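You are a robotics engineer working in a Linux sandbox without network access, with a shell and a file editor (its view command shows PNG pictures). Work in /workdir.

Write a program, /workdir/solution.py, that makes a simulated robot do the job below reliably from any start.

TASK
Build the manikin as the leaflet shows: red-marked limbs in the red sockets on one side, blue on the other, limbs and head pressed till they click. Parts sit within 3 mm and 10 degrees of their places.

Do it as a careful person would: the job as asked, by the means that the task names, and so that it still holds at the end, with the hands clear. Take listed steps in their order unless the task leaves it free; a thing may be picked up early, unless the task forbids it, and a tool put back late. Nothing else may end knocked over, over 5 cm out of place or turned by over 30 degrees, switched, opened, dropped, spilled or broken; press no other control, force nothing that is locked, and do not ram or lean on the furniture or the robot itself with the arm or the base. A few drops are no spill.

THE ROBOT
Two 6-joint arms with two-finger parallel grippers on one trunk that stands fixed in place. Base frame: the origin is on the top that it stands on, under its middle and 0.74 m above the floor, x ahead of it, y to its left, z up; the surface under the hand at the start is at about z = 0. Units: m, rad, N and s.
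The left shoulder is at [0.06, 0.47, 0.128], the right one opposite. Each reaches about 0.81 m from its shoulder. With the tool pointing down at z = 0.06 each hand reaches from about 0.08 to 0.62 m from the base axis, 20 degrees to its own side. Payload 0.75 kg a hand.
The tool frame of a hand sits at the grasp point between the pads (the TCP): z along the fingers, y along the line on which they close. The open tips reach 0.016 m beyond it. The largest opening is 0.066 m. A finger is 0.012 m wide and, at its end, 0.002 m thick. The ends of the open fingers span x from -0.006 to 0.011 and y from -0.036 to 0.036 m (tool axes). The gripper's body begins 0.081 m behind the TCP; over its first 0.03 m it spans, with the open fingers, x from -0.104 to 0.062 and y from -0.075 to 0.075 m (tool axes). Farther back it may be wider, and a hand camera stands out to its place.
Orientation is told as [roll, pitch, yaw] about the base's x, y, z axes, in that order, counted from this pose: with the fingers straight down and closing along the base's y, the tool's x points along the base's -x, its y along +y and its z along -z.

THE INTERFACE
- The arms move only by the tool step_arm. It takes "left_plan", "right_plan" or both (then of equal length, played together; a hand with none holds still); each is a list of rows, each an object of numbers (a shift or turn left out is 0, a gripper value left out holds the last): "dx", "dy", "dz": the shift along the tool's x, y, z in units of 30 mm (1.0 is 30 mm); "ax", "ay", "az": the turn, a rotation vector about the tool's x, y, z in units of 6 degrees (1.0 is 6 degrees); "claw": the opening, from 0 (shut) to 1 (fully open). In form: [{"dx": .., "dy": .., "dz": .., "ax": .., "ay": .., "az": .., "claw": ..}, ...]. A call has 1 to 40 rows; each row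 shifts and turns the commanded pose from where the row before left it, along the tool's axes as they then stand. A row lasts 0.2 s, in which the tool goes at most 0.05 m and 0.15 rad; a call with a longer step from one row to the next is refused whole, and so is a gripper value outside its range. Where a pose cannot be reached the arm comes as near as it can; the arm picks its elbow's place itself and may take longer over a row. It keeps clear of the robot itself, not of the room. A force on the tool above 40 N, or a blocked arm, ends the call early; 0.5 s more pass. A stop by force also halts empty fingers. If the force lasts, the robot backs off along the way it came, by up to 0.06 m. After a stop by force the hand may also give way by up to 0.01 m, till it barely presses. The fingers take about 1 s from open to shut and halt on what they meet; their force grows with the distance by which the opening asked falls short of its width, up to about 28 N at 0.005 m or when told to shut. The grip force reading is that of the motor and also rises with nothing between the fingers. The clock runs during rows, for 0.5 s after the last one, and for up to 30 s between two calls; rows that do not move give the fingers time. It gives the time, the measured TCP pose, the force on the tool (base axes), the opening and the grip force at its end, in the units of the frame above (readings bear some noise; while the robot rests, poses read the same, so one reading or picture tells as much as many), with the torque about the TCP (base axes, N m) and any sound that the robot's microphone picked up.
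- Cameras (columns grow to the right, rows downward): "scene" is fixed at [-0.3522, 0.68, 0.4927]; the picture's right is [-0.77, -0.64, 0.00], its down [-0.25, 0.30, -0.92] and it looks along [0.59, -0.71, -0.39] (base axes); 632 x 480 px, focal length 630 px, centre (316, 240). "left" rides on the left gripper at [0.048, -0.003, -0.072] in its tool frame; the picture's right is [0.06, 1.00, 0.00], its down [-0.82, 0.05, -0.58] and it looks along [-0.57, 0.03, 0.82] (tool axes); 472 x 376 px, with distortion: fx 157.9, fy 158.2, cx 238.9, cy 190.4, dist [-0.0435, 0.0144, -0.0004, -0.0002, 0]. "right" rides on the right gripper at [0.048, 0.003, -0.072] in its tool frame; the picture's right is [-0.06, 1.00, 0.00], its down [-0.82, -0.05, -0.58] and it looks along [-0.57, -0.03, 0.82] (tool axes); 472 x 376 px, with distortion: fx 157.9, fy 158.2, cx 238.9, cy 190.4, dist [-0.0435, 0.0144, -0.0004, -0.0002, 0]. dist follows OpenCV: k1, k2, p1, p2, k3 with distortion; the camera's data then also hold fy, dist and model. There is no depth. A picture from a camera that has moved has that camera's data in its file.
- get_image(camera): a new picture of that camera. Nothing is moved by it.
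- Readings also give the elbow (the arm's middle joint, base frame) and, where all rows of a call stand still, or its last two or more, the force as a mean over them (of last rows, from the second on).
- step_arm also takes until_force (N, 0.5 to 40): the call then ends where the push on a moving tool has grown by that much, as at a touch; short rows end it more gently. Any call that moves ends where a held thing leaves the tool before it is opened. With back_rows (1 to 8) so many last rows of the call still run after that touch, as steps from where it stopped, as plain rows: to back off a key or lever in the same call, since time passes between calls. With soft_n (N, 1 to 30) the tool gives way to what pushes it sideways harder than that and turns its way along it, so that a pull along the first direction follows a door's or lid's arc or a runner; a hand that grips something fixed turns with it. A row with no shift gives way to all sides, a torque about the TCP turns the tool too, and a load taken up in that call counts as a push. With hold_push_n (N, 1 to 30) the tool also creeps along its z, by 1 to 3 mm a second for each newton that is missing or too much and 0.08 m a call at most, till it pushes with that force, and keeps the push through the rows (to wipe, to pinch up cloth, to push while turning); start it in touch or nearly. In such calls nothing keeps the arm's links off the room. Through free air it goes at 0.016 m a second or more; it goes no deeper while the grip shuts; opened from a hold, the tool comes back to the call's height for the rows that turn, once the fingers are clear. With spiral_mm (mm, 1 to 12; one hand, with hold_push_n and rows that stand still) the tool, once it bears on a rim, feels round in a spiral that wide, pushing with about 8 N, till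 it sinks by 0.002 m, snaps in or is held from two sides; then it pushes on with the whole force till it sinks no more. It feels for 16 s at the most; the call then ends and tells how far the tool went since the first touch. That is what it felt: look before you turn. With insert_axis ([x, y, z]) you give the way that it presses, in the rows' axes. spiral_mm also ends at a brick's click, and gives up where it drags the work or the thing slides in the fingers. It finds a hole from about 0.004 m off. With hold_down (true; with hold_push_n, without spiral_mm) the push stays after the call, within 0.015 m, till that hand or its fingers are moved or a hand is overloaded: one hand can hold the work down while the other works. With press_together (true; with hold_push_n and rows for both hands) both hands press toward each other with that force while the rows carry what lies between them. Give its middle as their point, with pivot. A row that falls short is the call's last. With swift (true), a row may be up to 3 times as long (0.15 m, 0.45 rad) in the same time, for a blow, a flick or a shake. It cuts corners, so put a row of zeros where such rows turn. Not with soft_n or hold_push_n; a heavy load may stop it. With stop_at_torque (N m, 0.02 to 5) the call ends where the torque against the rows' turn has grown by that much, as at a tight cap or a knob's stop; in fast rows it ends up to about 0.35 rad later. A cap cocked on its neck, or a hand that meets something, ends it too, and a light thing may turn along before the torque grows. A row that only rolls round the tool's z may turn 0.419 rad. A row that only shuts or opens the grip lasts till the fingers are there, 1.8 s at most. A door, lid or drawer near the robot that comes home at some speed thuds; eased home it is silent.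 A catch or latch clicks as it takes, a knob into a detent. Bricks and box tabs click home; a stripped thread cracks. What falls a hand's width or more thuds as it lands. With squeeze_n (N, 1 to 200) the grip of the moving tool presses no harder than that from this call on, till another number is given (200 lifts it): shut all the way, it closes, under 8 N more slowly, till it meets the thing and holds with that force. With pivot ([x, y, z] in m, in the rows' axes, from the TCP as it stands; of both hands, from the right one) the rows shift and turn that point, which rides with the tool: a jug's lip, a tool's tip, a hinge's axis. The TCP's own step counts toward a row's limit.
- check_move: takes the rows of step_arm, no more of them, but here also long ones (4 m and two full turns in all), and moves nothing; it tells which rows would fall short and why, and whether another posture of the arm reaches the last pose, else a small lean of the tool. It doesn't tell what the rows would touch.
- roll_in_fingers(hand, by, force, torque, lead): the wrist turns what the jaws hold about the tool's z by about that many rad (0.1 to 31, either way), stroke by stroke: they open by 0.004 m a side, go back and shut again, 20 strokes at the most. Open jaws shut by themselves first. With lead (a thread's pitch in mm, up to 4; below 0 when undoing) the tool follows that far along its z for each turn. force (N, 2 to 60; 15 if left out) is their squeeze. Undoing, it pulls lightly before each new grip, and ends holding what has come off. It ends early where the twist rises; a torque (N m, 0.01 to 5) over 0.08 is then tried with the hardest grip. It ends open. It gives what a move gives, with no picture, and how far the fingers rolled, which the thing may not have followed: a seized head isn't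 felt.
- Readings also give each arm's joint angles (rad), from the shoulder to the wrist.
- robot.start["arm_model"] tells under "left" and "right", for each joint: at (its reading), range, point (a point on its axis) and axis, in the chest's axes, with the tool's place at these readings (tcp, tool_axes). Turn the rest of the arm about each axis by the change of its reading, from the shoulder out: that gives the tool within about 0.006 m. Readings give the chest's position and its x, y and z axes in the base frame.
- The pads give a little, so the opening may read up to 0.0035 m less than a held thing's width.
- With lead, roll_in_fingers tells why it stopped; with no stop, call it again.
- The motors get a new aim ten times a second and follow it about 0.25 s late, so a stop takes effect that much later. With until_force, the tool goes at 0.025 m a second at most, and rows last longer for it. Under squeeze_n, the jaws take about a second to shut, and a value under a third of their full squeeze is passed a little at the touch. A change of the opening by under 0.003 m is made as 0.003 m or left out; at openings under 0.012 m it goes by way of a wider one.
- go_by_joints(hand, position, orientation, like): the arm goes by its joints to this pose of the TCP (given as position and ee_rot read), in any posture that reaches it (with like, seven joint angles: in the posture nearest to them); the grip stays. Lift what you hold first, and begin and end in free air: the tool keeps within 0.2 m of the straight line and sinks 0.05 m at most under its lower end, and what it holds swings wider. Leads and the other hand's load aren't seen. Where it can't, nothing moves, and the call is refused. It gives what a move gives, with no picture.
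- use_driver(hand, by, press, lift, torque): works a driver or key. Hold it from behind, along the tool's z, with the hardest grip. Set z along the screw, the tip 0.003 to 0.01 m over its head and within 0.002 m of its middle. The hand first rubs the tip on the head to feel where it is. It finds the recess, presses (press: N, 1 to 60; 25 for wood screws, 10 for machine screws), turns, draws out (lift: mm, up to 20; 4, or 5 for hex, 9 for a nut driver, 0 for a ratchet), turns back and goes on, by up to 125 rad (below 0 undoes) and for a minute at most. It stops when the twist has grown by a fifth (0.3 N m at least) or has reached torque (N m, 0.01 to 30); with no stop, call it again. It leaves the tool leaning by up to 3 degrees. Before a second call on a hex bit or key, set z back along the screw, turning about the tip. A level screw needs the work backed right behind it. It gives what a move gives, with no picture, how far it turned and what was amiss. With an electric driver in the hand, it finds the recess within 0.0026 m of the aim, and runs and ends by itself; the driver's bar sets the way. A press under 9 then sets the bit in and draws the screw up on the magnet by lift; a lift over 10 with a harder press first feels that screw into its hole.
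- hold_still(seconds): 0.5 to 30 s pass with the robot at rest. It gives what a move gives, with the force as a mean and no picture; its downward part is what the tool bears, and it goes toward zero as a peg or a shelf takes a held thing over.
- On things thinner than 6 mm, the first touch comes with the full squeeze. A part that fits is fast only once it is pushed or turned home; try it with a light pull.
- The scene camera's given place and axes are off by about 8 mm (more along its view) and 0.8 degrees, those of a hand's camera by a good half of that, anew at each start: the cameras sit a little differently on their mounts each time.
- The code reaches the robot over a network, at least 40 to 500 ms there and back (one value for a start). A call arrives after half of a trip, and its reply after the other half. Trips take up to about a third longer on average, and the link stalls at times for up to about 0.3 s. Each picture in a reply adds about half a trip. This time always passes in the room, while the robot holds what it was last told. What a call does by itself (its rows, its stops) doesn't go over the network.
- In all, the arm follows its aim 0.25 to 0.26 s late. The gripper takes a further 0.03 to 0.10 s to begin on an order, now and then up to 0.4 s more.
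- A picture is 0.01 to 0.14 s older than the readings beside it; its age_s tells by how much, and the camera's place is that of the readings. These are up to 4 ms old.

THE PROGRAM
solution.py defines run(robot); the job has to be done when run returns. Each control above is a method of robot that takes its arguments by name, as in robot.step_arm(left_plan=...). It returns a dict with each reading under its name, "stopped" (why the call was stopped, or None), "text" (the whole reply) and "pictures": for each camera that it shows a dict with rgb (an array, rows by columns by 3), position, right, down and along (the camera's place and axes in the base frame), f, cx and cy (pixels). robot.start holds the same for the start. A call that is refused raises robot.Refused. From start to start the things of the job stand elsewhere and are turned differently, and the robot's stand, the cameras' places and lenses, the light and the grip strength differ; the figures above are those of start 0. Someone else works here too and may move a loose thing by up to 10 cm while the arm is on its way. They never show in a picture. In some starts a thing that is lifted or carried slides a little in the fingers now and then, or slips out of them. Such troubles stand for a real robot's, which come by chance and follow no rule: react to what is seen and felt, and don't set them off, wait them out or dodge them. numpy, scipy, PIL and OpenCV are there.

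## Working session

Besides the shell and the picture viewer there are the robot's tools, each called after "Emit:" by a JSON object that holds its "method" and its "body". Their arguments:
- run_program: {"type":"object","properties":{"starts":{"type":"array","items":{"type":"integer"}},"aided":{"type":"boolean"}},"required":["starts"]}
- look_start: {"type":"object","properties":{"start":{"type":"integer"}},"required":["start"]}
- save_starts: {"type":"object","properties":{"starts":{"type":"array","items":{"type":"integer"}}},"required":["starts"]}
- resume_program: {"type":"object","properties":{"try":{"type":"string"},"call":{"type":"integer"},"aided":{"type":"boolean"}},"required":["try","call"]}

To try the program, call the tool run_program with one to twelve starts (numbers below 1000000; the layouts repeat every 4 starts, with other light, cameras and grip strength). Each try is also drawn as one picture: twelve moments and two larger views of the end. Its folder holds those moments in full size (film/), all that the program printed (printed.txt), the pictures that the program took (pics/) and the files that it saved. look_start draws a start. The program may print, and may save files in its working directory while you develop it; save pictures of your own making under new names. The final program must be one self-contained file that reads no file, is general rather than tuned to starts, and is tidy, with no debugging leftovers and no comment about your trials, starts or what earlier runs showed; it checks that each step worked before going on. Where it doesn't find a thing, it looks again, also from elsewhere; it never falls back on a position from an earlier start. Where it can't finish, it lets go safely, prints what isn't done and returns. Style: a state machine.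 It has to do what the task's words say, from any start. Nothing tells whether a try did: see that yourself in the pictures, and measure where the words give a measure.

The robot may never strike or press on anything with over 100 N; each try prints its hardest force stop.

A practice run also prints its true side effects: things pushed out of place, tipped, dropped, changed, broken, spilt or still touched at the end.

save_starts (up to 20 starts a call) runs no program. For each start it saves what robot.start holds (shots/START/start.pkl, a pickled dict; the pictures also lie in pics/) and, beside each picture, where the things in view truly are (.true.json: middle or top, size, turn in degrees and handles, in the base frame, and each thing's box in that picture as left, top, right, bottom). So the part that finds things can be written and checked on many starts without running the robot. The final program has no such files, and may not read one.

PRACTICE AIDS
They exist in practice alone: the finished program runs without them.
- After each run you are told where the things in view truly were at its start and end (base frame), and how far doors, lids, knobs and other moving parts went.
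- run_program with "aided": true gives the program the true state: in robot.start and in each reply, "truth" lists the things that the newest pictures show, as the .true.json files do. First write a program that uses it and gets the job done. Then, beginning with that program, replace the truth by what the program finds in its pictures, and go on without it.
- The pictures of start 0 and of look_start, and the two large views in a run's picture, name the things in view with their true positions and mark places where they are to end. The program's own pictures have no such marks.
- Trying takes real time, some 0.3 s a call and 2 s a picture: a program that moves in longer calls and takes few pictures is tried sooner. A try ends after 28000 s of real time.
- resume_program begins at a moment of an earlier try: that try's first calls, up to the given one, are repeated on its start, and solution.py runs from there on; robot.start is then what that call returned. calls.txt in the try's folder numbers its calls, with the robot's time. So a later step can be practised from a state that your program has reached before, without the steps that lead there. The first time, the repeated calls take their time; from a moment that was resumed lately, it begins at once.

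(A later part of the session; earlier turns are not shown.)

```bash
cd /workdir && cat src/20_camera.py src/35_plan.py
```

```text
# ---------------------------------------------------------------- pictures and calibration

# How far a rig may be from what is told: each joint's zero, the camera on its mount, and the arm's foot on the table.
RIG_SPREAD = np.r_[[2 * DEG] * 6, [0.005] * 3, [0.6 * DEG] * 3, [0.002] * 3, [0.25 * DEG] * 3]


class Rig:
    """An arm with its camera: what the readings say, and how the truth differs from that."""

    def __init__(self, start, side):
        self.side = side
        self.chain = Chain(start, side)
        self.told_mount = inv(self.chain.tool) @ told_pose(start["pictures"][side])
        self.limits = self.chain.limits + (0.06, -0.06)
        self.limits[2, 0] = 0.55        # the elbow stays bent
        self.cast = np.zeros(2)         # the tint of the light and the camera
        self.correct(np.zeros_like(RIG_SPREAD))

    def correct(self, errors):
        self.errors = errors
        self.mount = nudged(self.told_mount, errors[6:12])
        self.motion = nudged(pose(self.chain.points[1]), errors[12:]) @ pose(-self.chain.points[1])
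        self.true = self.chain.changed(errors[:6], self.motion)

    def tool(self, q):
        return self.true.forward(q)[0]

    def solve(self, target, near):
        """The joint readings at which the tool truly is at the target, or None; no joint goes farther past a limit."""
        q = self.true.solve(target, near)
        return q if q is not None and self.excess(q) <= self.excess(near) else None

    def excess(self, q):
        return np.abs(q - np.clip(q, *self.limits.T)).max()

    def postures(self, target):
        return [q for q in (q - self.errors[:6] for q in self.chain.postures(inv(self.motion) @ target)) if not self.excess(q)]

    def camera_jacobian(self, q):
        """How the camera's pose changes with the errors."""
        T, points, axes = self.true.forward(q)
        eye, R = (T @ self.mount)[:3, 3], T[:3, :3]
        J = np.zeros((6, len(self.errors)))
        J[:3, :6], J[3:, :6] = np.cross(axes, eye - points).T, axes.T
        J[:3, 6:9], J[3:, 9:12] = R, R
        J[:, 12:], J[:3, 15:] = np.eye(6), np.cross(np.eye(3), eye - self.chain.points[1]).T
        return J


def told_pose(picture):
    return pose(picture["position"], axes_matrix([picture[k] for k in ("right", "down", "along")]))


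class View:
    """One picture of a hand camera."""

    def __init__(self, picture, rig, q, opening):
        self.rig, self.opening = rig, opening
        self.rgb = np.asarray(picture["rgb"], np.uint8)
        self.size = np.array(self.rgb.shape[1::-1])
        self.focal = np.array([picture["f"], picture.get("fy", picture["f"])])
        self.centre = np.array([picture["cx"], picture["cy"]]) - 0.5
        self.dist = np.array(picture.get("dist", np.zeros(5)), float)
        exact = rig.chain.solve(told_pose(picture) @ inv(rig.told_mount), q)
        self.q = q if exact is None else exact
        red, green, blue = np.moveaxis(self.rgb.astype(np.float32), -1, 0)
        self.colour = np.dstack([(red + green + blue) / 3, 1.5 * (red - green), green - blue])
        self.maps, self.other_arm = {}, []
        self.place()

    def place(self):
        self.tool = self.rig.tool(self.q)
        self.pose = self.tool @ self.rig.mount
        self.fingers = hand_things(self.tool, self.opening)[:2]

    def pixels(self, points):
        """Pixel places of points given in the camera's frame."""
        depth = np.maximum(points[..., 2], 0.2 * norm(points[..., :2]) + 1e-6)
        x, y = points[..., 0] / depth, points[..., 1] / depth
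        k1, k2, p1, p2, k3 = self.dist
        r = x * x + y * y
        s = np.minimum(r, 4.0)
        radial = 1 + s * (k1 + s * (k2 + s * k3))
        return np.stack([x * radial + 2 * p1 * x * y + p2 * (r + 2 * x * x),
                         y * radial + 2 * p2 * x * y + p1 * (r + 2 * y * y)], -1) * self.focal + self.centre

    def project(self, points):
        return self.pixels(apply(inv(self.pose), points))

    def contains(self, points, margin=5):
        local = apply(inv(self.pose), points)
        pixels = self.pixels(local)
        return (local[..., 2] > 0.01) & (pixels > margin).all(-1) & (pixels < self.size - 1 - margin).all(-1)

    def rays(self, pixels):
        """Directions of pixels in the camera's frame."""
        flat = ((np.asarray(pixels, float) - self.centre) / self.focal).reshape(-1, 1, 2)
        flat = cv2.undistortPoints(flat, np.eye(3), self.dist)[:, 0]
        return unit(np.c_[flat, np.ones(len(flat))])


def finger_outlines(view):
    """The outlines of the hand's own fingers in its picture."""
    to_camera = inv(view.rig.mount)
    return [cv2.convexHull(view.pixels(apply(to_camera @ T, solid.surface(0.008))).astype(np.float32))[:, 0]
            for T in finger_poses(view.opening) for solid in FINGER]


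def find_features(view):
    mask = np.full(view.rgb.shape[:2], 255, np.uint8)
    for corners in finger_outlines(view):
        cv2.fillConvexPoly(mask, np.round(corners).astype(np.int32), 0)
    mask = cv2.erode(mask, np.ones((17, 17), np.uint8))
    sift = cv2.SIFT_create(1200, contrastThreshold=0.012, enable_precise_upscale=True)
    points, looks = sift.detectAndCompute(cv2.cvtColor(view.rgb, cv2.COLOR_RGB2GRAY), mask)
    if len(points) < 10:
        return None
    pixels = np.array([point.pt for point in points])
    return pixels, view.rays(pixels), np.sqrt(looks / looks.sum(1, keepdims=True))


def match_features(first, second, baseline, slack):
    """Index pairs of features that look alike and whose rays, given in the base frame, miss each other by less than an angle."""
    (rays, looks), (other_rays, other_looks) = first, second
    planes = unit(np.cross(baseline, rays))
    meeting = (np.abs(planes @ other_rays.T) < slack) & (other_rays @ baseline < (rays @ baseline)[:, None] + slack)
    likeness = np.where(meeting, looks @ other_looks.T, 0.7)
    best = likeness.argmax(1)
    top = -np.partition(-likeness, 1, axis=1)[:, :2]
    mutual = likeness.argmax(0)[best] == np.arange(len(best))
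    i = np.flatnonzero(mutual & (1 - top[:, 0] < 0.5 * (1 - top[:, 1])))
    return zip(i, best[i])


def feature_tracks(views, features, slack):
    """Sightings of points that show in several views: view index, point index, pixel, ray."""
    parent = {}

    def root(key):
        while parent.setdefault(key, key) != key:
            key = parent[key]
        return key

    turned = [(rays @ view.pose[:3, :3].T, looks) for view, (_, rays, looks) in zip(views, features)]
    for i, view in enumerate(views):
        for j, other in enumerate(views[:i]):
            if view.pose[:3, 2] @ other.pose[:3, 2] > 0.2:
                for a, b in match_features(turned[i], turned[j], unit((other.pose - view.pose)[:3, 3]), slack):
                    parent[root((i, a))] = root((j, b))
    groups = {}
    for key in list(parent):
        groups.setdefault(root(key), []).append(key)
    tracks = [g for g in groups.values() if 3 <= len(g) == len({i for i, _ in g})]
    return [np.array(column) for column in zip(*[
        (i, n, features[i][0][k], features[i][1][k]) for n, track in enumerate(tracks) for i, k in track])]


def calibrate(views, rigs):
    """Finds the rigs' errors from features that show in several views; gives the number of sightings that fit."""
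    found = [(view, features) for view, features in zip(views, map(find_features, views)) if features]
    views, features, count = [view for view, _ in found], [features for _, features in found], 0
    for slack, scales in ((0.2, (16, 8, 4, 2, 1, 0.5)), (0.015, (1, 0.5, 0.4))):
        sightings = feature_tracks(views, features, slack)
        count = adjust(views, rigs, sightings, scales) if sightings else 0
    return count


def adjust(views, rigs, sightings, scales):
    """Bundle adjustment, forgiving misses of ever fewer pixels."""
    seen_by, point, pixels, rays = sightings
    cameras = np.array([view.pose for view in views])
    n_views, n_points, n_seen = len(views), point.max() + 1, len(point)
    first = np.unique(point, return_index=True)[1]
    anchors = cameras[seen_by[first], :3, 3]
    directions = np.einsum("nij,nj->ni", cameras[seen_by[first], :3, :3], rays[first])
    groups = [np.flatnonzero(seen_by == i) for i in range(n_views)]

    def misses(offsets):
        local = np.einsum("nji,nj->ni", cameras[seen_by, :3, :3], offsets)
        out = np.empty((n_seen, 2))
        for view, group in zip(views, groups):
            out[group] = view.pixels(local[group]) - pixels[group]
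        return out

    def offsets_at(nearness):
        return directions[point] + nearness[point, None] * (anchors[point] - cameras[seen_by, :3, 3])

    trials = np.array([0.1, 0.3, 0.6, 1, 1.5, 2, 3, 4, 6, 8])
    costs = [np.bincount(point, np.minimum(norm(misses(offsets_at(np.full(n_points, t)))), 40)) for t in trials]
    nearness = trials[np.argmin(costs, 0)]

    size = len(RIG_SPREAD)
    n_free = 6 * n_views + size * len(rigs)
    wobble = np.r_[[0.0003] * 3, [0.06 * DEG] * 3]
    spread = np.tile(RIG_SPREAD, len(rigs))
    lines = np.arange(2 * n_seen).reshape(-1, 2, 1)

    def blocks(values, index, width):
        places = index[:, None, None] * values.shape[2] + np.arange(values.shape[2])
        line, place = np.broadcast_arrays(lines, places)
        return sparse.csr_matrix((values.ravel(), (line.ravel(), place.ravel())), (2 * n_seen, width))

    for scale in np.repeat(scales, 4):
        offsets = offsets_at(nearness)
        miss = misses(offsets)
        weight = (norm(miss) < 5 * scale) / np.sqrt(1 + (norm(miss) / scale) ** 2) / 0.4
        slope = np.stack([misses(offsets + 1e-6 * e) - miss for e in np.eye(3)], -1) * 1e6 * weight[:, None, None]
        across = unit(np.cross(directions, [0.3, 0.2, 1.0]))
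        across = np.stack([across, np.cross(directions, across)], -1)
        baseline = anchors[point] - cameras[seen_by, :3, 3]
        A = blocks(np.concatenate([-slope * nearness[point, None, None], np.cross(slope, offsets[:, None])], -1),
                   seen_by, n_free)
        B = blocks(slope @ np.concatenate([across[point], baseline[..., None]], -1), point, 3 * n_points)
        residual = (miss * weight[:, None]).ravel()
        D = (B.T @ B + sparse.diags(np.tile([9, 9, 0.25], n_points))).tobsr((3, 3))
        D.data = np.linalg.inv(D.data)
        AB = A.T @ B
        H = (A.T @ A - AB @ D @ AB.T).toarray()
        g = A.T @ residual - AB @ (D @ (B.T @ residual))

        ties, slack = np.zeros((6 * n_views, n_free)), np.zeros(6 * n_views)
        for i, view in enumerate(views):
            rows, at = slice(6 * i, 6 * i + 6), 6 * n_views + size * rigs.index(view.rig)
            ties[rows, rows] = np.diag(1 / wobble)
            ties[rows, at:at + size] = -view.rig.camera_jacobian(view.q) / wobble[:, None]
            slack[rows] = gap(cameras[i], view.pose) / wobble
        H += ties.T @ ties + np.diag(np.r_[np.zeros(6 * n_views), spread ** -2])
        g += ties.T @ slack + np.r_[np.zeros(6 * n_views), np.concatenate([r.errors for r in rigs]) / spread ** 2]

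        step = -np.linalg.solve(H, g)
        moves = -(D @ (B.T @ residual + AB.T @ step)).reshape(-1, 3)
        directions = directions + np.einsum("nij,nj->ni", across, moves[:, :2])
        nearness = np.clip(nearness + moves[:, 2], -0.1, 15)
        for rig, change in zip(rigs, step[6 * n_views:].reshape(-1, size)):
            rig.correct(rig.errors + change)
        for i, view in enumerate(views):
            cameras[i] = nudged(cameras[i], step[6 * i:6 * i + 6])
            view.place()
    return int((norm(misses(offsets_at(nearness))) < 1).sum())


# ---------------------------------------------------------------- keeping clear

LINK_RADII = (0.075, 0.06, 0.04, 0.04)      # pedestal, upper arm, forearm, wrist
SWEEP = np.array([0.6, 0.6, 0.5, 0.25, 0.25, 0.12])       # how far each joint swings the hand, in m a radian
WIDE = 0.04     # clearances are not told beyond this
AMPLE = 0.01    # room enough for fingers that are placed with care


def link_ends(rig, q):
    tool, points, _ = rig.true.forward(q)
    return tool, np.array([points[1] * (1, 1, 0), points[1], points[2], points[4], tool[:3, 3] - 0.15 * tool[:3, 2]])


def arm_things(rig, q, opening):
    """A whole arm as things that are in the way."""
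    tool, ends = link_ends(rig, q)
    links = [Solid(np.vstack([ball(a, radius), ball(b, radius)])[::5], "robot")
             for a, b, radius in zip(ends, ends[1:], LINK_RADII)]
    return hand_things(tool, opening) + [Thing("camera", HAND_CAMERA, tool, 0.012), Thing("arm", links, pose(), 0.02)]


class Room:
    """The space that one arm has, with its fingers at some opening and perhaps a load (posed in the tool's frame)."""

    def __init__(self, rig, things):
        self.rig, self.hand = rig, []
        self.points = np.vstack([apply(thing.pose, thing.skin()) for thing in things])
        self.tree = cKDTree(self.points)

    def having(self, opening, load=None):
        room = copy(self)
        room.hand = [(T, solid, 0.0) for T in finger_poses(opening) for solid in FINGER]
        room.hand += [(pose(), solid, 0.003) for solid in PALM + HAND_CAMERA]
        room.hand += [(load.pose, solid, 0.0) for solid in load.solids] if load else []
        return room

    def hand_clearance(self, tool, extra=()):
        near = self.points[self.tree.query_ball_point(apply(tool, (0, 0, -0.04)), 0.17 + WIDE, return_sorted=False)]
        least = WIDE
        for T, solid, pad in self.hand:
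            T = tool @ T
            offsets = near - apply(T, solid.middle)
            close = near[np.einsum("ij,ij->i", offsets, offsets) < (solid.radius + pad + least) ** 2]
            least = min(least, (solid.vertices @ T[2, :3]).min() + T[2, 3] - pad)
            if len(close):
                least = min(least, solid.distance((close - T[:3, 3]) @ T[:3, :3]).min() - pad)
            for centres, radius in extra:
                least = min(least, solid.distance((centres - T[:3, 3]) @ T[:3, :3]).min() - radius)
        return least

    def clearance(self, q):
        tool, ends = link_ends(self.rig, q)
        balls = [np.linspace(a, b, n) for a, b, n in zip(ends, ends[1:], (3, 7, 9, 3))]
        least = min(norm(balls[3][:, None] - balls[i]).min() - LINK_RADII[i] - LINK_RADII[3] for i in (0, 1))
        least = min(least, norm((ends[3] - ends[1])[:2]) - 0.08)     # over its own shoulder the wrist is hard to steer
        for centres, radius in zip(balls[1:], LINK_RADII[1:]):
            distance = self.tree.query(centres, distance_upper_bound=radius + WIDE + 0.01)[0]
            least = min(least, distance.min() - radius - 0.008, centres[:, 2].min() - radius - 0.008)
        return min(least, self.hand_clearance(tool, list(zip(balls[:2], LINK_RADII))))

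    def reach(self, start, goal, margin):
        """How much of the straight way between two joint readings is free, as a share."""
        length, share, good = max(np.abs(goal - start) @ SWEEP, 1e-6), 0.0, 0.0
        while True:
            spare = self.clearance(start + share * (goal - start)) - margin
            if spare < 0 or share == 1:
                return good if spare < 0 else 1.0
            good, share = share, min(1.0, share + (1.5 * spare + 0.008) / length)

    def route(self, start, goal, margin=0.015):
        """Corners of a free way between two joint readings, or None; two random trees grow till they meet."""
        margin = min(margin, self.clearance(start) - 0.001, self.clearance(goal) - 0.001)
        if self.reach(start, goal, margin) == 1:
            return [goal]
        random = np.random.default_rng(0)
        trees = [[[start]], [[goal]]]

        def grow(tree, towards):
            way = min(tree, key=lambda way: np.abs(way[-1] - towards) @ SWEEP)
            share = self.reach(way[-1], towards, margin)
            tree.append(way + [way[-1] + share * (towards - way[-1])])
            return share

        for turn in range(160):
            this, that = trees[turn % 2], trees[1 - turn % 2]
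            towards = start + random.random() * (goal - start) + random.normal(size=6) * (0.25 + turn / 200)
            if grow(this, np.clip(towards + (0, -0.25, -0.1, 0, 0, 0), *self.rig.limits.T)) > 0 and grow(that, this[-1][-1]) == 1:
                way, corners = trees[0][-1] + trees[1][-1][-2::-1], [start]
                while len(way) > 1:
                    far = next(i for i in range(len(way) - 1, 0, -1) if i == 1 or self.reach(way[0], way[i], margin) == 1)
                    way = way[far:]
                    corners.append(way[0])
                return corners[1:]
        return None
```

```bash
cd /workdir; for s in 0 6; do echo == $s; tail -n 25 runs/020_start$s/out.txt; tail -n 12 runs/020_start$s/printed.txt; done; grep -h "MOVED\|TROUBLE" runs/020_start*/out.txt | cut -c1-200 | head -40
```

```text
== 0
#0 survey  t0 real0  
== 6
#0 survey  t0 real0  
TROUBLE the fingers missed the waist
!!MOVED #139 blue arm [0.235, -0.216, 0.07] -92.0 2 -> [0.238, -0.209, 0.07] -99.0 2
!!MOVED #139 blue holder [0.243, -0.151, 0.053] -92.0 0 -> [0.254, -0.145, 0.053] -99.0 0
TROUBLE no way to the place of the chest
!!MOVED #545 red holder [0.291, 0.209, 0.053] -59.0 0 -> [0.284, 0.212, 0.053] -61.0 0
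TROUBLE the red arm or its place does not show
!!MOVED #252 stand [0.282, 0.024, 0.149] -93.0 0 -> [0.319, 0.021, 0.149] -66.0 0
!!MOVED #252 red leg [0.277, 0.044, 0.084] -93.0 0 -> [0.306, 0.036, 0.084] -67.0 0
TROUBLE the blue leg or its place does not show
TROUBLE the fingers missed the waist
```

```bash
cd /workdir && for s in 1 9 2; do echo == $s; tail -n 22 runs/020_start$s/out.txt | cut -c1-220; done
```

```text
== 1
    move #224 l [0.3 0.5 3.5 -0.7 -0.2 0.2] F [0.1 -1.3 3.5] w37.8 
    move #225 l [0.6 0.2 4.9 -0.7 -0.2 0.4] F [-0.5 0.3 4.5] w37.8 
    move #226 l [0.  0.8 3.2 -0.8 -0.7 0.1] F [-0.3 -0.2 3.9] w37.8 
#226 release pelvis t416 real390 w37.8 off [-0.4 0.4 3.2 0.4 -1.  0.1]
    lean #227 0 [0.6 0.1 1.4 -0.2 -0.1 -0. ] F [5.4 -7.2 -0.4] M [0.08, 0.1, -0.07] w37.8
    move #229 l [-1.3 0.3 -0.1 -0.1 -0.1 -0.1] F [5. -5.7 -1.2] w43.8 
#229 check pelvis t421 real393 w43.8 
   fit pelvis 230,231 0.39/52 [0.3 -0.2 0.2 -0.3 -0.2 -0.1] vs truth [-0.3 0.1 -0.3] yaw 0 tilt 0.3/0
   fit stand 230,231 0.41/223 [0.2 0.3 0.3 -0.  0. -0. ] vs truth [-1.3 0.6 -0.2] yaw 0 tilt 0.0/0
#231 choose pelvis t421 real395 w43.8 
#231 reach waist t421 real396 w43.8 left h135 t50 c2 q[1.3 0.9 0.9 0.4 2. -2.6]
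    move #236 l [0.  0.5 -0.9 0.2 0.1 0. ] F [-2.8 11.9 1.6] w51.6 
   fit waist 237 0.58/48 [-1.1 0.7 -0. -0.1 -0.1 -0. ] vs truth [-2.2 -1.3 0.5] yaw 104 tilt 0.2/0
      #238 t442 l  F [2.9, -16.4, -4.8] w 0.0516 left hand out of reach, approached as far as the arm can: row 4 (row 4: the arm would meet the robot's body; short by 0.005 m and 0.0 rad)
    move #238 l [12.5 -11.  8.1  1.7  0.3  0.2] F [2.9 -16.4 -4.8] w51.6 FAILED
   fit waist 237,239 0.61/101 [-0.3 0.5 -0.1 -0.1 0.1 -0.2] vs truth [-2.5 -0.8 0.3] yaw 103 tilt 0.2/0
      #240 t443 l  F [3.5, -15.9, -4.8] w 0.0516 left hand out of reach, approached as far as the arm can: row 2 (row 2: the arm would meet the robot's body; short by 0.005 m and 0.0 rad)
    settle 1 [12.7 -11.3  7.7  1.7  0.2  0.5]
#240 take waist t443 real408 w51.6 
      #241 t445 l {'squeeze_n': 200} F [2.0, -7.8, -3.6] w 0.0
TROUBLE the fingers missed the waist
  truth {'name': 'manikin waist ball', 'centre': [0.067, 0.069, 0.009], 'size': [0.034, 0.034, 0.018], 'yaw': -107.0, 'tilt': 0, 'foot_top_z': [0.0, 0.018]}
== 9
    lean #277 10 [-0.9 1.5 0.6 0.1 -0.  0.1] F [-1.9 9.1 14.3] M [0.22, 0.13, -0.1] w37.3
    lean #278 13 [-1.9 1.1 0.4 0.3 -0.2 -0.2] F [-0.5 10.7 12.2] M [-0.02, 0.0, 0.0] w37.3
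    lean #279 16 [-1.5 1. -0.2 0.2 -0.3 -0.4] F [-1.1 12.2 19.4] M [0.19, 0.07, -0.06] w37.3
#279 release pelvis t549 real475 w37.3 off [-0. -0.2 -0.2 0.9 -1.5 -0. ]
    lean #280 0 [-0.4 -1.1 1.3 -0.7 -0. -0.2] F [0.6 -0.4 0. ] M [0.15, -0.02, -0.05] w37.3
    move #282 l [-0.7 -0.4 -1.6 0.4 0.3 -0. ] F [4.8 -7.5 -0.9] w44.3 
#282 check pelvis t555 real478 w44.3 
   fit pelvis 283,284 0.31/57 [0.  0.4 0.6 -0.1 -0.2 -0.1] vs truth [0.2 1.1 0.2] yaw 2 tilt 0.3/0
   fit stand 283,284 0.37/205 [-0.6 1.3 0.4 0. -0. -0.1] vs truth [-0.4 1.9 -0.1] yaw 0 tilt 0.0/0
#284 choose pelvis t555 real480 w44.3 
#284 reach waist t555 real481 w44.3 left h135 t50 c2 q[1.3 0.9 0.9 0.4 2. -2.6]
    move #289 l [-1.1 0.1 -1.6 0.2 -0.1 -0.2] F [-2.  7.3 0.3] w52.3 
   fit waist 290 0.56/53 [-0.6 1.  0.2 -0.1 -0.1 -0.1] vs truth [-1. -0.2 0.5] yaw 103 tilt 0.1/0
      #291 t580 l  F [4.2, -17.1, -4.1] w 0.0523 left hand out of reach, approached as far as the arm can: row 4 (row 4: the arm would meet the robot's body; short by 0.004 m and 0.0 rad)
    move #291 l [11.5 -12.5  8.9  1.1  0.2  0.1] F [4.2 -17.1 -4.1] w52.3 FAILED
   fit waist 290,292 0.60/108 [-0.2 0.3 -0.  0.1 0.2 -0. ] vs truth [-1.2 0.1 0.5] yaw 103 tilt 0.1/0
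      #293 t582 l  F [3.2, -15.0, -5.3] w 0.0523 left hand out of reach, approached as far as the arm can: row 3 (row 3: the arm would meet the robot's body; short by 0.007 m and 0.0 rad)
    settle 1 [9.4 -9.9 6.2 0.5 0.3 -0. ]
#293 take waist t582 real495 w52.3 
      #294 t584 l {'squeeze_n': 200} F [3.3, -13.4, -3.5] w 0.0
TROUBLE the fingers missed the waist
  truth {'name': 'manikin waist ball', 'centre': [0.065, 0.071, 0.009], 'size': [0.034, 0.034, 0.018], 'yaw': -107.0, 'tilt': 0, 'foot_top_z': [0.0, 0.018]}
== 2
#294 release waist t520 real485 w31.6 off [0.4 0.5 -1.5 0.  1.2 -0.6]
    lean #295 0 [-0.5 -0.3 0.2 0. -0.2 -0.1] F [0.6 1.3 -4.7] M [0.13, 0.12, 0.0] w31.6
    move #297 l [-2. -0.5 1.  0.  0.2 -0.7] F [1.3 -1.8 -4.2] w38.6 
#297 check waist t524 real488 w38.6 
   fit waist 298,299 0.44/32 [-0.2 0.4 -0.4 -0.1 0.1 -0.1] vs truth [0.2 0.2 -0.2] yaw 105 tilt 0.2/0
   fit stand 298,299 0.36/236 [0.1 0.2 -0. -0.  0.  0. ] vs truth [-0.4 -0.1 -0.4] yaw -1 tilt 0.0/0
#299 choose waist t524 real490 w38.6 
#299 reach chest t524 real490 w38.6 left h0 t29 c10 q[1.7 -0.5 2.6 0.1 0.5 -0.1]
    move #303 l [-0.4 -0.4 -0.3 0.3 -0. -0.1] F [-3.3 -2.4 1. ] w59.7 
   fit chest 304 0.56/125 [-0.1 0.5 0.9 0.8 -0. -0.2] vs truth [-1.5 0.4 1.2] yaw -0 tilt 0.8/0
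    move #305 l [1.9 3.6 -2.6 0.1 -0. -0. ] F [0.3 5. 1.8] w59.7 
   fit chest 304,306 0.52/302 [0.  0.2 -0.2 1.2 -0.2 0.3] vs truth [-1.6 0.  1. ] yaw -0 tilt 2.0/0
    settle 3 [0.2 -0.7 0.4 0.1 -0.3 -0.2]
#309 take chest t549 real503 w59.7 
      #310 t551 l {'squeeze_n': 200} F [-0.1, -2.4, 5.0] w 0.0412
    move #311 l [-1.  2. -1.2 0.2 0.1 -0.2] F [1.2 -0.5 -6.9] w41.2 
      #313 t555 l {'squeeze_n': 200} F [1.0, -1.4, -6.3] w 0.0412
    move #314 l [-0.4 -0.2 -1.3 0.  0.1 -0.1] F [0.8 -1.2 -8. ] w41.2 
   fit chest 315 0.40/189 [0.8 0.5 0.3 -0.1 -0.1 1.4] vs truth [-1.  0.9 1.2] yaw 1 tilt 1.9/0
#315 carry chest t558 real510 w41.2 
TROUBLE no way to the place of the chest
  truth {'name': 'manikin chest', 'centre': [0.013, 0.187, 0.062], 'size': [0.086, 0.043, 0.058], 'yaw': -103.0, 'tilt': 0, 'foot_top_z': [0.033, 0.091]}
```

```bash
cd /workdir && ls -la runs/020_start0 runs/020_start6 | head -40; cat runs/020_start0/printed.txt; tail -n 3 runs/020_start0/calls.txt | cut -c1-200; free -m; cat /sys/fs/cgroup/memory.max 2>/dev/null; cat /sys/fs/cgroup/memory.events 2>/dev/null
```

```text
runs/020_start0:
total 1456
drwxr-xr-x  5 agent agent    4096 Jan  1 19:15 .
drwxr-xr-x 39 agent agent    4096 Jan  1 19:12 ..
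-rw-r--r--  1 agent agent    1497 Jan  1  1970 calls.txt
drwxr-xr-x  2 agent agent    4096 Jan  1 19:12 ck
drwxr-xr-x  2 agent agent    4096 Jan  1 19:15 film
-rw-r--r--  1 agent agent 1456295 Jan  1  1970 film.png
-rw-r--r--  1 agent agent      22 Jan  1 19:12 out.txt
drwxr-xr-x  2 agent agent    4096 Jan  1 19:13 pics
-rw-r--r--  1 agent agent       0 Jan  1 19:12 printed.txt
-rw-r--r--  1 agent agent     111 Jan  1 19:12 solution.py

runs/020_start6:
total 1472
drwxr-xr-x  5 agent agent    4096 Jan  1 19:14 .
drwxr-xr-x 39 agent agent    4096 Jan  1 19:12 ..
-rw-r--r--  1 agent agent    1497 Jan  1  1970 calls.txt
drwxr-xr-x  2 agent agent    4096 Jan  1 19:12 ck
drwxr-xr-x  2 agent agent    4096 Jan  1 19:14 film
-rw-r--r--  1 agent agent 1474277 Jan  1  1970 film.png
-rw-r--r--  1 agent agent      22 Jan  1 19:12 out.txt
drwxr-xr-x  2 agent agent    4096 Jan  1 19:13 pics
-rw-r--r--  1 agent agent       0 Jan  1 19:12 printed.txt
-rw-r--r--  1 agent agent     111 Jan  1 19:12 solution.py
75 133.1 s step_arm
76 133.3 s get_image
77 137.6 s step_arm
               total        used        free      shared  buff/cache   available
Mem:            3984         320        3722          13         132        3664
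Swap:              0           0           0
```

```bash
cd /workdir && for s in 3 7 12; do echo == $s; grep "^#" runs/020_start$s/out.txt | cut -c1-110 | head -120 | awk '{printf "%s %s %s%s %s| ", $1,$2,$3,$4,$5} END{print ""}'; done
```

```text
== 3
#0 survey t0real0 | #77 choose t133real161 | #77 reach redleg t133| #85 take redleg t170| #91 carry redleg t179| #93 align redleg t190| #103 insert redleg t222| #126 insert redleg t247| #143 press redleg t263| #148 release redleg t269| #151 check redleg t274| #153 choose redleg t274| #153 reach blueleg t274| #162 take blueleg t303| #168 carry blueleg t312| #169 align blueleg t318| #174 insert blueleg t327| #198 press blueleg t360| #200 release blueleg t363| #203 check blueleg t368| #205 choose blueleg t368| #205 reach pelvist368 real375| #217 take pelvist396 real392| #223 carry pelvist404 real398| #225 align pelvist415 real407| #234 insert pelvist431 real422| #256 press pelvist456 real444| #261 release pelvist464 real452| #264 check pelvist470 real456| #266 choose pelvist470 real457| #266 reach waistt470 real458| #278 take waistt501 real475| #284 carry waistt509 real481| #285 align waistt516 real487| #293 insert waistt533 real501| #321 release waistt568 real531| #324 check waistt573 real535| #326 choose waistt573 real536| #326 reach chestt573 real536| #337 take chestt594 real548| #343 carry chestt602 real555| #344 align chestt611 real561| #353 insert chestt631 real579| #376 press chestt656 real602| #380 release chestt662 real610| #383 check chestt667 real613| #385 choose chestt667 real615| #385 reach neckt667 real616| #393 take neckt686 real625| #399 carry neckt694 real633| #400 align neckt701 real638| #409 insert neckt718 real654| #434 release neckt744 real687| #437 check neckt749 real693| #439 choose neckt749 real694|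 #439 reach headt749 real695| #449 take headt775 real709| #455 carry headt783 real716| #457 align headt794 real726| #466 insert headt809 real750| #487 insert headt832 real783| #498 insert headt844 real804| #519 press headt864 real842| #520 release headt866 real845| #523 push headt871 real850| #533 check headt893 real871| #535 choose headt893 real873| #535 reach redarm t893| #543 take redarm t916| #549 carry redarm t924| #550 align redarm t928| #560 insert redarm t956| #566 align redarm t962| #574 insert redarm t978| #589 insert redarm t996| #605 align redarm t1012| #614 insert redarm t1031| #619 align redarm t1035| #628 insert redarm t1054| #639 insert redarm t1068| #656 align redarm t1088| 
== 7
#0 survey t0real0 | #77 choose t135real161 | #77 reach redleg t135| #87 take redleg t173| #93 carry redleg t182| #95 align redleg t196| #103 insert redleg t223| #117 insert redleg t252| #131 insert redleg t278| #146 align redleg t305| #155 insert redleg t333| #176 insert redleg t356| #193 insert redleg t375| #209 align redleg t391| #218 insert redleg t414| #240 press redleg t439| #244 release redleg t444| #247 check redleg t449| #249 choose redleg t449| #249 reach blueleg t449| #259 take blueleg t475| #265 carry blueleg t484| #266 align blueleg t490| 
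== 12
#0 survey t0real0 | #77 choose t128real145 | #77 reach redleg t128| #86 take redleg t166| #92 carry redleg t175| #93 align redleg t177| #102 insert redleg t207| #118 press redleg t223| #122 release redleg t228| #125 check redleg t233| #127 choose redleg t233| #127 reach blueleg t233| #137 take blueleg t262| #143 carry blueleg t270| #144 align blueleg t273| #154 insert blueleg t304| #176 press blueleg t327| #180 release blueleg t332| #183 check blueleg t338| #185 choose blueleg t338| #185 reach pelvist338 real337| #198 take pelvist371 real355| #204 carry pelvist379 real362| #206 align pelvist392 real372| #214 insert pelvist404 real383| #234 press pelvist424 real399| #239 release pelvist432 real407| #242 check pelvist437 real410| #244 choose pelvist437 real412| #244 reach waistt437 real413| #254 take waistt461 real427| #260 carry waistt469 real433| #262 align waistt480 real442| #271 insert waistt496 real457| #292 release waistt522 real485| #295 check waistt528 real489| #297 choose waistt528 real490| #297 reach chestt528 real491| #308 take chestt551 real503| #314 carry chestt559 real509| #315 align chestt568 real516| #324 insert chestt588 real533| #341 press chestt608 real550| #346 release chestt614 real561| #349 check chestt620 real565| #351 choose chestt620 real566| #351 reach neckt620 real567| #362 take neckt645 real580| #368 carry neckt652 real586| #370 align neckt663 real594| #378 insert neckt679 real607| #394 release neckt696 real624| #397 check neckt702 real629| #399 choose neckt702 real630| #399 reach headt702 real631| #412 take headt735 real648| #418 carry headt742 real655| #419 align headt748 real660| #427 insert headt764 real689| #442 insert headt778 real717| #463 insert headt799 real754| #480 press headt816 real785| #481 release headt817 real787| #484 push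 headt823 real793| #495 check headt843 real812| #497 choose headt843 real814| #497 reach redarm t843| #505 take redarm t864| #511 carry redarm t872| #513 align redarm t888| #523 insert redarm t915| #546 press redarm t938| #548 release redarm t941| #551 check redarm t946| #553 choose redarm t946| #553 reach bluearm t946| #559 survey bluearm t964| #635 choose bluearm t1092| #635 reach bluearm t1092| #640 survey bluearm t1112| #716 choose bluearm t1239| #716 reach bluearm t1239| #721 survey bluearm t1260| #797 choose bluearm t1387| #797 reach bluearm t1387| #802 survey bluearm t1408| #878 choose bluearm t1536| #878 reach bluearm t1536| #883 survey bluearm t1555| #959 choose bluearm t1683| #959 reach bluearm t1683| #964 survey bluearm t1703| #1040 choose bluearm t1830| #1040 reach bluearm t1830| #1045 survey bluearm t1848| #1121 choose bluearm t1975| #1121 reach bluearm t1975| #1126 survey bluearm t1995| #1202 choose bluearm t2122| #1202 reach bluearm t2122| #1207 survey bluearm t2143| #1283 choose bluearm t2271| #1283 reach bluearm t2271| #1288 survey bluearm t2293| #1364 choose bluearm t2420| #1364 reach bluearm t2420| #1369 survey bluearm t2443| #1445 choose bluearm t2571| #1445 reach bluearm t2571| #1450 survey bluearm t2592| #1526 choose bluearm t2719| #1526 reach bluearm t2719| #1531 survey bluearm t2740| #1607 choose bluearm t2867| #1607 reach bluearm t2867| #1612 survey bluearm t2886| #1688 choose bluearm t3013| #1688 reach bluearm t3013| #1693 survey bluearm t3033| #1769 choose bluearm t3160| 
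```

```bash
cd /workdir && grep -n "^#" runs/020_start12/out.txt | tail -22 | cut -c1-150; sed -n '/^#553 reach/,/^#640/p' runs/020_start12/out.txt | grep -v "found \(leaf\|stand\|red\)" | cut -c1-200 | head -30; sed -n '/^#127 reach/,/^#144/p' runs/020_start12/out.txt | cut -c1-200
```

```text
1343:#7682 reach blue arm t13980 real10468 w36.8 right h180 t20 c5 q[0.9 -0.3 2.1 0.2 1. -0.6]
1347:#7687 survey blue arm t14000 real10479 w36.8 
1353:#7763 choose blue arm t14127 real10577 w36.8 
1354:#7763 reach blue arm t14127 real10577 w36.8 right h180 t20 c5 q[0.9 -0.3 2.1 0.2 1. -0.6]
1360:#7770 take blue arm t14152 real10591 w36.8 
1366:#7776 carry blue arm t14160 real10599 w18.4 
1367:#7777 align blue arm t14165 real10603 w18.4 
1372:#7788 insert blue arm t14196 real10631 w18.4 off [-0.2 -3. 19.4 -3.8 -2. -5.6]
1386:#7808 insert blue arm t14217 real10659 w18.4 off [1.2 -2.1 26.7 0.4 0.4 0.5]
1396:#7820 align blue arm t14226 real10670 w18.4 
1401:#7829 insert blue arm t14247 real10690 w18.4 off [-0.1 -1.3 24.9 -1.  0. -0.3]
1415:#7848 align blue arm t14266 real10713 w18.4 
1420:#7857 insert blue arm t14288 real10733 w18.4 off [-0.1 1.1 25. -0.4 0.8 -0.7]
1426:#7863 align blue arm t14292 real10742 w18.4 
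1431:#7872 insert blue arm t14313 real10761 w18.4 off [-0. -0.2 29.3 -0.1 0.7 1.3]
1441:#7888 insert blue arm t14331 real10788 w18.4 off [-0.5 2. 21.8 -0.  0.2 -0.1]
1455:#7909 press blue arm t14352 real10816 w18.4 off [2.6 0.6 12.5 0.2 0.7 -0.2]
1458:#7911 release blue arm t14354 real10823 w18.4 off [9.3 5. -5.4 0. -0.7 -0.9]
1461:#7914 push blue arm t14360 real10830 w24.0 
1470:#7925 check blue arm t14389 real10852 w24.0 
1473:#7927 choose blue arm t14389 real10853 w24.0 
1474:#7927 finish blue arm t14389 real10853 w24.0 
#553 reach blue arm t946 real926 w66.0 right h180 t20 c5 q[0.8 -0.3 2.1 0.3 1. -0.8]
    move #557 r [-0. -1.1 -0.4 -0.  0.4 -0.3] F [4.9 6.6 0.5] w36.8 
   fit blue arm 558 0.13/76 [-5.1 0.6 0.2 -0.  0.2 -3.9] vs truth [-10.5 -6.1  0.2] yaw 4 tilt 1.1/2
    move #559 r [1.3 -0.3 -0.2 0.2 -0.1 -0.3] F [4.2 3. 0.6] w36.8 
#559 survey blue arm t964 real936 w36.8 
   found blue arm 0.13 vs truth [-10.5 -6.1  0.2] yaw 4 tilt 1.1/2
   found blue holder 0.38 vs truth [1.5 -0.8 0.3] yaw -1 tilt 0.0/0
#635 choose blue arm t1092 real1037 w36.8 
#635 reach blue arm t1092 real1038 w36.8 right h180 t20 c5 q[0.9 -0.3 2.1 0.2 1. -0.6]
    move #638 r [0.3 1.  0.3 0.2 -0.2 0.2] F [1.8 -0.4 2.6] w36.8 
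   fit blue arm 639 0.14/79 [-0.5 -1. -0.1 0.1 0. -0.4] vs truth [-1.2 -0.8 -0.3] yaw -2 tilt 1.2/2
    move #640 r [-0.7 -0.6 -0.9 -0.3 0.  0.3] F [1.5 -1.3 1.7] w36.8 
#640 survey blue arm t1112 real1051 w36.8 
#127 reach blue leg t233 real245 w66.0 right h-132 t58 c10 q[0.6 0.4 1.7 0.9 1.5 -2. ]
    move #131 r [-0.6 -0.1 -0.6 -0.2 -0. -0. ] F [-7.1 -5.1 0.5] w36.0 
   fit blue leg 132 0.37/133 [0.2 -0.5 0.2 0.2 -0.1 -0.7] vs truth [1.9 -1.1 0.2] yaw -1 tilt 2.1/3
    move #133 r [0.8 -0.4 -0.2 -0.2 0.5 0. ] F [1.1 -0.3 3.6] w36.0 
   fit blue leg 132,134 0.39/317 [-0. -0.2 0.3 -0.6 -0.4 0.6] vs truth [1.3 -0.6 0.4] yaw -1 tilt 2.7/3
    settle 3 [-0.5 0.1 1.7 0.2 -0.3 0.2]
#137 take blue leg t262 real262 w36.0 
      #138 t264 r {'squeeze_n': 4} F [2.0, 1.4, 0.0] w 0.0208
!!MOVED #139 blue arm [0.235, -0.216, 0.07] -92.0 2 -> [0.238, -0.209, 0.07] -99.0 2
!!MOVED #139 blue holder [0.243, -0.151, 0.053] -92.0 0 -> [0.254, -0.145, 0.053] -99.0 0
    move #139 r [1.1 1. -0.4 -0.1 -0. -0.2] F [-0.1 0.5 -6.7] w18.4 
      #141 t268 r {'squeeze_n': 200} F [0.9, -0.5, -6.6] w 0.0176
    move #142 r [-0.3 0.8 -0.  0. -0.  0.1] F [-0.2 1. -5.6] w17.6 
   fit blue leg 143 0.16/186 [9.3 6.7 -1.1 7.2 -7. -3. ] vs truth [-0.  0.3 3.1] yaw 5 tilt 8.5/13
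#143 carry blue leg t270 real270 w17.6 
#144 align blue leg t273 real272 w17.6 
```

```bash
cd /workdir && sed -n '/^#244 release/,$p' runs/020_start7/out.txt | cut -c1-260 | head -60; sed -n '/^#93 carry/,/^#155/p' runs/020_start7/out.txt | cut -c1-220 | head -70
```

```text
#244 release red leg t444 real437 w16.9 off [-2.  2.3 0.  1.1 0.7 0.1]
      #245 t445 r  F [-2.2, -8.7, -3.4] w 0.0169 stops so far: 14, the hardest at 46 N
    lean #245 0 [-0.3 -0.1 0.5 -0.1 -0.1 0.1] F [-2.2 -8.7 -3.4] M [0.12, 0.26, 0.05] w16.9
      #246 t447 r  F [-1.6, -4.4, -2.3] w 0.0227 stops so far: 14, the hardest at 46 N
      #247 t449 r  F [4.5, 8.3, -5.2] w 0.0227 stops so far: 14, the hardest at 46 N
    move #247 r [-0.9 2.2 -1. -0.2 -0.5 0.3] F [4.5 8.3 -5.2] w22.7 
#247 check red leg t449 real440 w22.7 
   fit red leg 248,249 0.39/287 [0.4 -0.6 1.1 -1.1 0.4 0.1] vs truth [-3.5 -1.2 0.4] yaw -0 tilt 1.1/0
   fit stand 248,249 0.29/433 [-0.1 -0.2 0.7 0. -0. -0. ] vs truth [-4. -1.1 0.7] yaw -0 tilt 0.0/0
#249 choose red leg t449 real442 w22.7 
#249 reach blue leg t449 real443 w22.7 right h72 t60 c10 q[1.4 0.6 1.4 -0.7 1.9 2.1]
      #250 t453 r  F [3.0, 6.3, -4.8] w 0.0356 stops so far: 14, the hardest at 46 N
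      #251 t461 l  F [0.9, -3.0, -5.1] w 0.0659 stops so far: 14, the hardest at 46 N
!!MOVED #252 stand [0.282, 0.024, 0.149] -93.0 0 -> [0.319, 0.021, 0.149] -66.0 0
!!MOVED #252 red leg [0.277, 0.044, 0.084] -93.0 0 -> [0.306, 0.036, 0.084] -67.0 0
      #252 t467 r  F [-0.9, -11.0, 0.8] w 0.0356 stops so far: 14, the hardest at 46 N
      #253 t468 r  F [-0.6, -10.1, 0.3] w 0.0356 stops so far: 14, the hardest at 46 N
    move #253 r [-0.3 0.6 1.  0.5 -0.1 0.2] F [-0.6 -10.1  0.3] w35.6 
   fit blue leg 254 0.43/138 [-0.2 -1.  0.3 0.  0.5 0.3] vs truth [-4. -2.2 0.8] yaw 0 tilt 2.5/3
      #255 t471 r  F [2.2, 12.6, -3.3] w 0.0356 stops so far: 14, the hardest at 46 N
    move #255 r [-0.4 -0.1 -4.1 -1.3 0.3 0.2] F [2.2 12.6 -3.3] w35.6 
   fit blue leg 254,256 0.37/331 [-0.5 0.4 0.5 0.  0.1 -0.9] vs truth [-4.2 -1.9 1.3] yaw -1 tilt 2.6/3
      #257 t472 r  F [0.2, -1.3, -5.0] w 0.0356 stops so far: 14, the hardest at 46 N
      #258 t474 r  F [-0.1, -1.9, -3.2] w 0.0356 stops so far: 14, the hardest at 46 N
      #259 t475 r  F [2.3, 12.0, -2.3] w 0.0356 stops so far: 14, the hardest at 46 N
    settle 3 [0.8 0.9 0.8 0.6 -0.  0. ]
#259 take blue leg t475 real458 w35.6 
      #260 t478 r {'squeeze_n': 4} F [0.8, 6.7, -0.7] w 0.0184 stops so far: 14, the hardest at 46 N
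      #261 t481 r  F [0.1, 0.2, -5.6] w 0.018 stops so far: 14, the hardest at 46 N
    move #261 r [-0.7 -2.2 -2.6 -0.4 -0.1 -0.2] F [0.1 0.2 -5.6] w18.0 
      #263 t482 r {'squeeze_n': 200} F [-0.6, 0.4, -4.7] w 0.0173 stops so far: 14, the hardest at 46 N
      #264 t484 r  F [-0.6, -1.6, -5.8] w 0.0173 stops so far: 14, the hardest at 46 N
    move #264 r [0.8 0.3 -0.2 -0.2 -0.2 0.2] F [-0.6 -1.6 -5.8] w17.3 
   fit blue leg 265 0.34/172 [2.2 2.4 -0.2 1.5 -1.9 -1.7] vs truth [-3.8 -2.1 0.1] yaw -0 tilt 1.3/1
#265 carry blue leg t484 real466 w17.3 
      #266 t490 r  F [-1.6, -6.3, 1.0] w 0.0173 stops so far: 14, the hardest at 46 N
#266 align blue leg t490 real471 w17.3 
      #267 t492 r  F [-1.0, -1.2, 2.7] w 0.0173 stops so far: 14, the hardest at 46 N
    move #267 r [-0.6 -0.8 -1.5 -0.2 -0.1 0.3] F [-1. -1.2 2.7] w17.3 
      #269 t498 l  F [-7.1, 5.2, 1.4] w 0.0659 stops so far: 14, the hardest at 46 N
      #270 t499 l  F [-6.3, 5.9, 0.9] w 0.0659 stops so far: 14, the hardest at 46 N
   fit blue leg 268,271 0.26/223 [-0.4 -0.1 -0.7 -0.2 0.5 1.2] vs truth [-3.8 -0.1 2.1] yaw 1 tilt 0.6/1
   fit stand 268,271 0.05/570 [0.2 0.4 -1.4 0.  0. -0.4] vs truth [-40.8  2.3 -0.7] yaw -28 tilt 0.0/0
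TROUBLE the blue leg or its place does not show
  truth {'name': 'bent manikin leg', 'centre': [0.27, -0.002, 0.102], 'size': [0.035, 0.043, 0.153], 'yaw': -93.0, 'tilt': 1, 'foot_top_z': [0.025, 0.178]}
#93 carry red leg t182 real189 w16.9 
      #94 t187 r  F [10.4, 9.8, 0.1] w 0.0169 right hand out of reach, approached as far as the arm can: row 15 (row 15: the arm can't take that pose from this posture; short by 0.009 m and 0.035 rad)
#95 align red leg t196 real200 w16.9 
      #96 t198 r  F [1.2, 1.5, 1.6] w 0.0169 stops so far: 1, the hardest at 40 N stopped in row 7 (right hand): the force on the tool passed its limit at 40 N (the readings are from after the stop)*
    move #96 r [-4.3 11.1 58.2 6.8 -2.9 1.2] F [1.2 1.5 1.6] w16.9 FAILED
      #98 t210 l  F [-0.5, 4.2, 3.9] w 0.0659 stops so far: 1, the hardest at 40 N
      #99 t211 l  F [0.2, 3.3, 2.2] w 0.0659 stops so far: 1, the hardest at 40 N
      #101 t222 l  F [-5.9, 3.9, 2.3] w 0.0659 stops so far: 1, the hardest at 40 N
      #102 t223 l  F [-6.2, 3.6, 1.5] w 0.0659 stops so far: 1, the hardest at 40 N
   fit red leg 97,100,103 0.39/412 [1. -1.6 -1.2 -0.4 0.8 -4.2] vs truth [-3.2 -2.2 0.3] yaw 3 tilt 6.7/7
   fit stand 97,100,103 0.24/669 [0. -0.7 1.  0.  0. -0.4] vs truth [-2.9 -2.2 0.9] yaw -1 tilt 0.0/0
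#103 insert red leg t223 real235 w16.9 off [-18.4 -1.4 79.7  1.9  6.4 -2.6]
      #104 t226 r  F [-13.9, -19.7, 30.3] w 0.0169 stops so far: 1, the hardest at 40 N
      #105 t228 r  F [1.3, 0.9, 1.4] w 0.0169 stops so far: 2, the hardest at 40 N stopped in row 4 (right hand): the force on the tool passed its limit at 40 N (the readings are from after the stop)*
    settle 2 [-4.5 10.8 60.1 7.4 -2.4 1.1]
      #106 t231 r  F [-13.0, -17.7, 30.0] w 0.0169 stops so far: 2, the hardest at 40 N
      #107 t232 r  F [0.8, 0.9, 1.4] w 0.0169 stops so far: 3, the hardest at 40 N stopped in row 4 (right hand): the force on the tool passed its limit at 40 N (the readings are from after the stop)*
    settle 2 [-3.9 11.9 63.3 7.7 -3.4 1.4]
   fit red leg 108,109 0.44/263 [-0.4 -1. -0.8 -1.  0.7 -0.8] vs truth [-2.7 -1.8 0.1] yaw 1 tilt 7.2/8
   fit stand 108,109 0.25/398 [-1.5 -0.5 -0.9 -0. -0.  0. ] vs truth [-4.4 -2.7 0. ] yaw -1 tilt 0.0/0
      #110 t236 r  F [-9.1, -12.7, 34.8] w 0.0169 stops so far: 3, the hardest at 40 N
      #111 t238 r  F [1.6, 0.6, 2.0] w 0.0169 stops so far: 4, the hardest at 40 N stopped in row 6 (right hand): the force on the tool passed its limit at 40 N (the readings are from after the stop)*
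    settle 2 [-2.2 12.4 63.2 7.7 -3.4 1.2]
   fit red leg 112,113 0.42/268 [-0.3 0.8 0.8 0.4 -0. -0. ] vs truth [-3. -1.6 0.3] yaw 2 tilt 8.7/10
   fit stand 112,113 0.25/405 [-0.1 -0.2 -0.1 0.  0.  0.1] vs truth [-4.5 -2.9 -0. ] yaw -1 tilt 0.0/0
      #114 t241 r  F [-10.2, -13.8, 33.9] w 0.0169 stops so far: 4, the hardest at 40 N
      #115 t243 r  F [-0.8, 1.3, 1.8] w 0.0169 stops so far: 5, the hardest at 41 N stopped in row 5 (right hand): the force on the tool passed its limit at 41 N (the readings are from after the stop)*
    settle 2 [-2.5 13.2 65.5 8.1 -3.4 1.4]
      #116 t248 r  F [0.4, 0.6, 0.8] w 0.0169 stops so far: 6, the hardest at 41 N stopped in row 22 (right hand): the force on the tool passed its limit at 40 N (the readings are from after the stop)*
    move #116 r [-2.1 13.1 68.9 8.6 -3.4 1.1] F [0.4 0.6 0.8] w16.9 FAILED
      #117 t252 r  F [-3.5, -5.4, 26.4] w 0.0169 stops so far: 6, the hardest at 41 N
    move #117 r [-2.7 13.3 58.7 7.7 -3.  1.4] F [-3.5 -5.4 26.4] w16.9 
#117 insert red leg t252 real261 w16.9 off [-22.9 -0.8 80.6  2.5  7.9  1.4]
      #118 t253 r  F [-6.2, -9.3, 29.0] w 0.0169 stops so far: 6, the hardest at 41 N
      #119 t255 r  F [0.4, 0.1, 1.3] w 0.0169 stops so far: 7, the hardest at 46 N stopped in row 6 (right hand): the force on the tool passed its limit at 46 N (the readings are from after the stop)*
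    settle 2 [-2.2 13.1 61.6 7.8 -3.1 1.2]
      #120 t258 r  F [-8.0, -10.3, 29.5] w 0.0169 stops so far: 7, the hardest at 46 N
      #121 t260 r  F [0.3, 1.4, 1.0] w 0.0169 stops so far: 8, the hardest at 46 N stopped in row 4 (right hand): the force on the tool passed its limit at 40 N (the readings are from after the stop)*
    settle 2 [-0.8 13. 64.9 8. -3.1 1. ]
   fit red leg 122,123 0.43/261 [-1.1 0.2 -0.9 0.1 0.1 0.7] vs truth [-3.2 -1.4 0.5] yaw 2 tilt 8.6/9
   fit stand 122,123 0.26/393 [0. -0.  0. -0. -0.  0.1] vs truth [-4.4 -3.  0. ] yaw -1 tilt 0.0/0
      #124 t263 r  F [-5.2, -10.1, 29.6] w 0.0169 stops so far: 8, the hardest at 46 N
      #125 t265 r  F [1.0, 0.2, 1.2] w 0.0169 stops so far: 9, the hardest at 46 N stopped in row 7 (right hand): the force on the tool passed its limit at 44 N (the readings are from after the stop)*
    settle 2 [-1.9 13.8 63.7 8. -3.4 1.3]
   fit red leg 126,127 0.44/255 [0.5 -0.2 0.1 -0. -0.  0. ] vs truth [-3. -1.9 0.3] yaw 3 tilt 8.7/10
   fit stand 126,127 0.25/388 [-0.2 0. -0.1 -0.  0.  0.1] vs truth [-4.6 -2.9 -0.1] yaw -0 tilt 0.0/0
      #128 t269 r  F [-9.0, -10.8, 31.4] w 0.0169 stops so far: 9, the hardest at 46 N
      #129 t270 r  F [1.0, 1.6, 1.0] w 0.0169 stops so far: 10, the hardest at 46 N stopped in row 5 (right hand): the force on the tool passed its limit at 40 N (the readings are from after the stop)*
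    settle 2 [-1.1 13.9 64.8 8.2 -3.3 1.2]
      #130 t276 r  F [-7.2, -10.9, 34.1] w 0.0169 stops so far: 10, the hardest at 46 N
    move #130 r [-1.4 13.5 67.4 8.3 -3.5 1.3] F [-7.2 -10.9 34.1] w16.9 
      #131 t278 r  F [-0.4, 1.9, 19.3] w 0.0169 stops so far: 10, the hardest at 46 N
    move #131 r [-1. 13.6 58.2 7.3 -3.1 1.2] F [-0.4 1.9 19.3] w16.9 
#131 insert red leg t278 real283 w16.9 off [-22.9  1.2 80.  2.6  7.4  1.2]
      #132 t279 r  F [-2.5, -0.8, 25.5] w 0.0169 stops so far: 10, the hardest at 46 N
      #133 t280 r  F [0.2, 0.5, 1.7] w 0.0169 stops so far: 11, the hardest at 46 N stopped in row 6 (right hand): the force on the tool passed its limit at 40 N (the readings are from after the stop)*
    settle 2 [-0.7 13.4 60.2 7.4 -3.3 1. ]
      #134 t283 r  F [-4.9, -6.1, 29.5] w 0.0169 stops so far: 11, the hardest at 46 N
      #135 t285 r  F [0.7, 0.7, 1.3] w 0.0169 stops so far: 12, the hardest at 46 N stopped in row 7 (right hand): the force on the tool passed its limit at 45 N (the readings are from after the stop)*
    settle 2 [-1.3 13.6 63.6 7.9 -3.1 1.2]
   fit red leg 136,137 0.44/256 [0.2 0.4 0.3 0.2 0.2 -0.2] vs truth [-3.6 -1.7 0.2] yaw 3 tilt 8.7/9
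   fit stand 136,137 0.25/387 [-0.  0. -0. -0. -0.  0.1] vs truth [-4.6 -2.9 -0.1] yaw -0 tilt 0.0/0
      #138 t289 r  F [-4.0, -6.3, 29.9] w 0.0169 stops so far: 12, the hardest at 46 N
      #139 t291 r  F [0.7, -0.2, 0.7] w 0.0169 stops so far: 13, the hardest at 46 N stopped in row 6 (right hand): the force on the tool passed its limit at 43 N (the readings are from after the stop)*
    settle 2 [-0.5 13.6 62.9 8.1 -3.1 1.1]
   fit red leg 140,141 0.44/257 [-0.3 0.2 0.7 0.1 0. -0.2] vs truth [-3.5 -1.8 0.1] yaw 3 tilt 8.7/9
   fit stand 140,141 0.26/388 [0.2 0.1 -0.  0. -0.  0. ] vs truth [-4.4 -2.9 -0.1] yaw -0 tilt 0.0/0
      #142 t294 r  F [-7.8, -10.1, 30.6] w 0.0169 stops so far: 13, the hardest at 46 N
      #143 t296 r  F [1.3, 0.9, 2.0] w 0.0169 stops so far: 14, the hardest at 46 N stopped in row 5 (right hand): the force on the tool passed its limit at 45 N (the readings are from after the stop)*
    settle 2 [-2. 13.3 65.6 8.2 -3.1 1.2]
```

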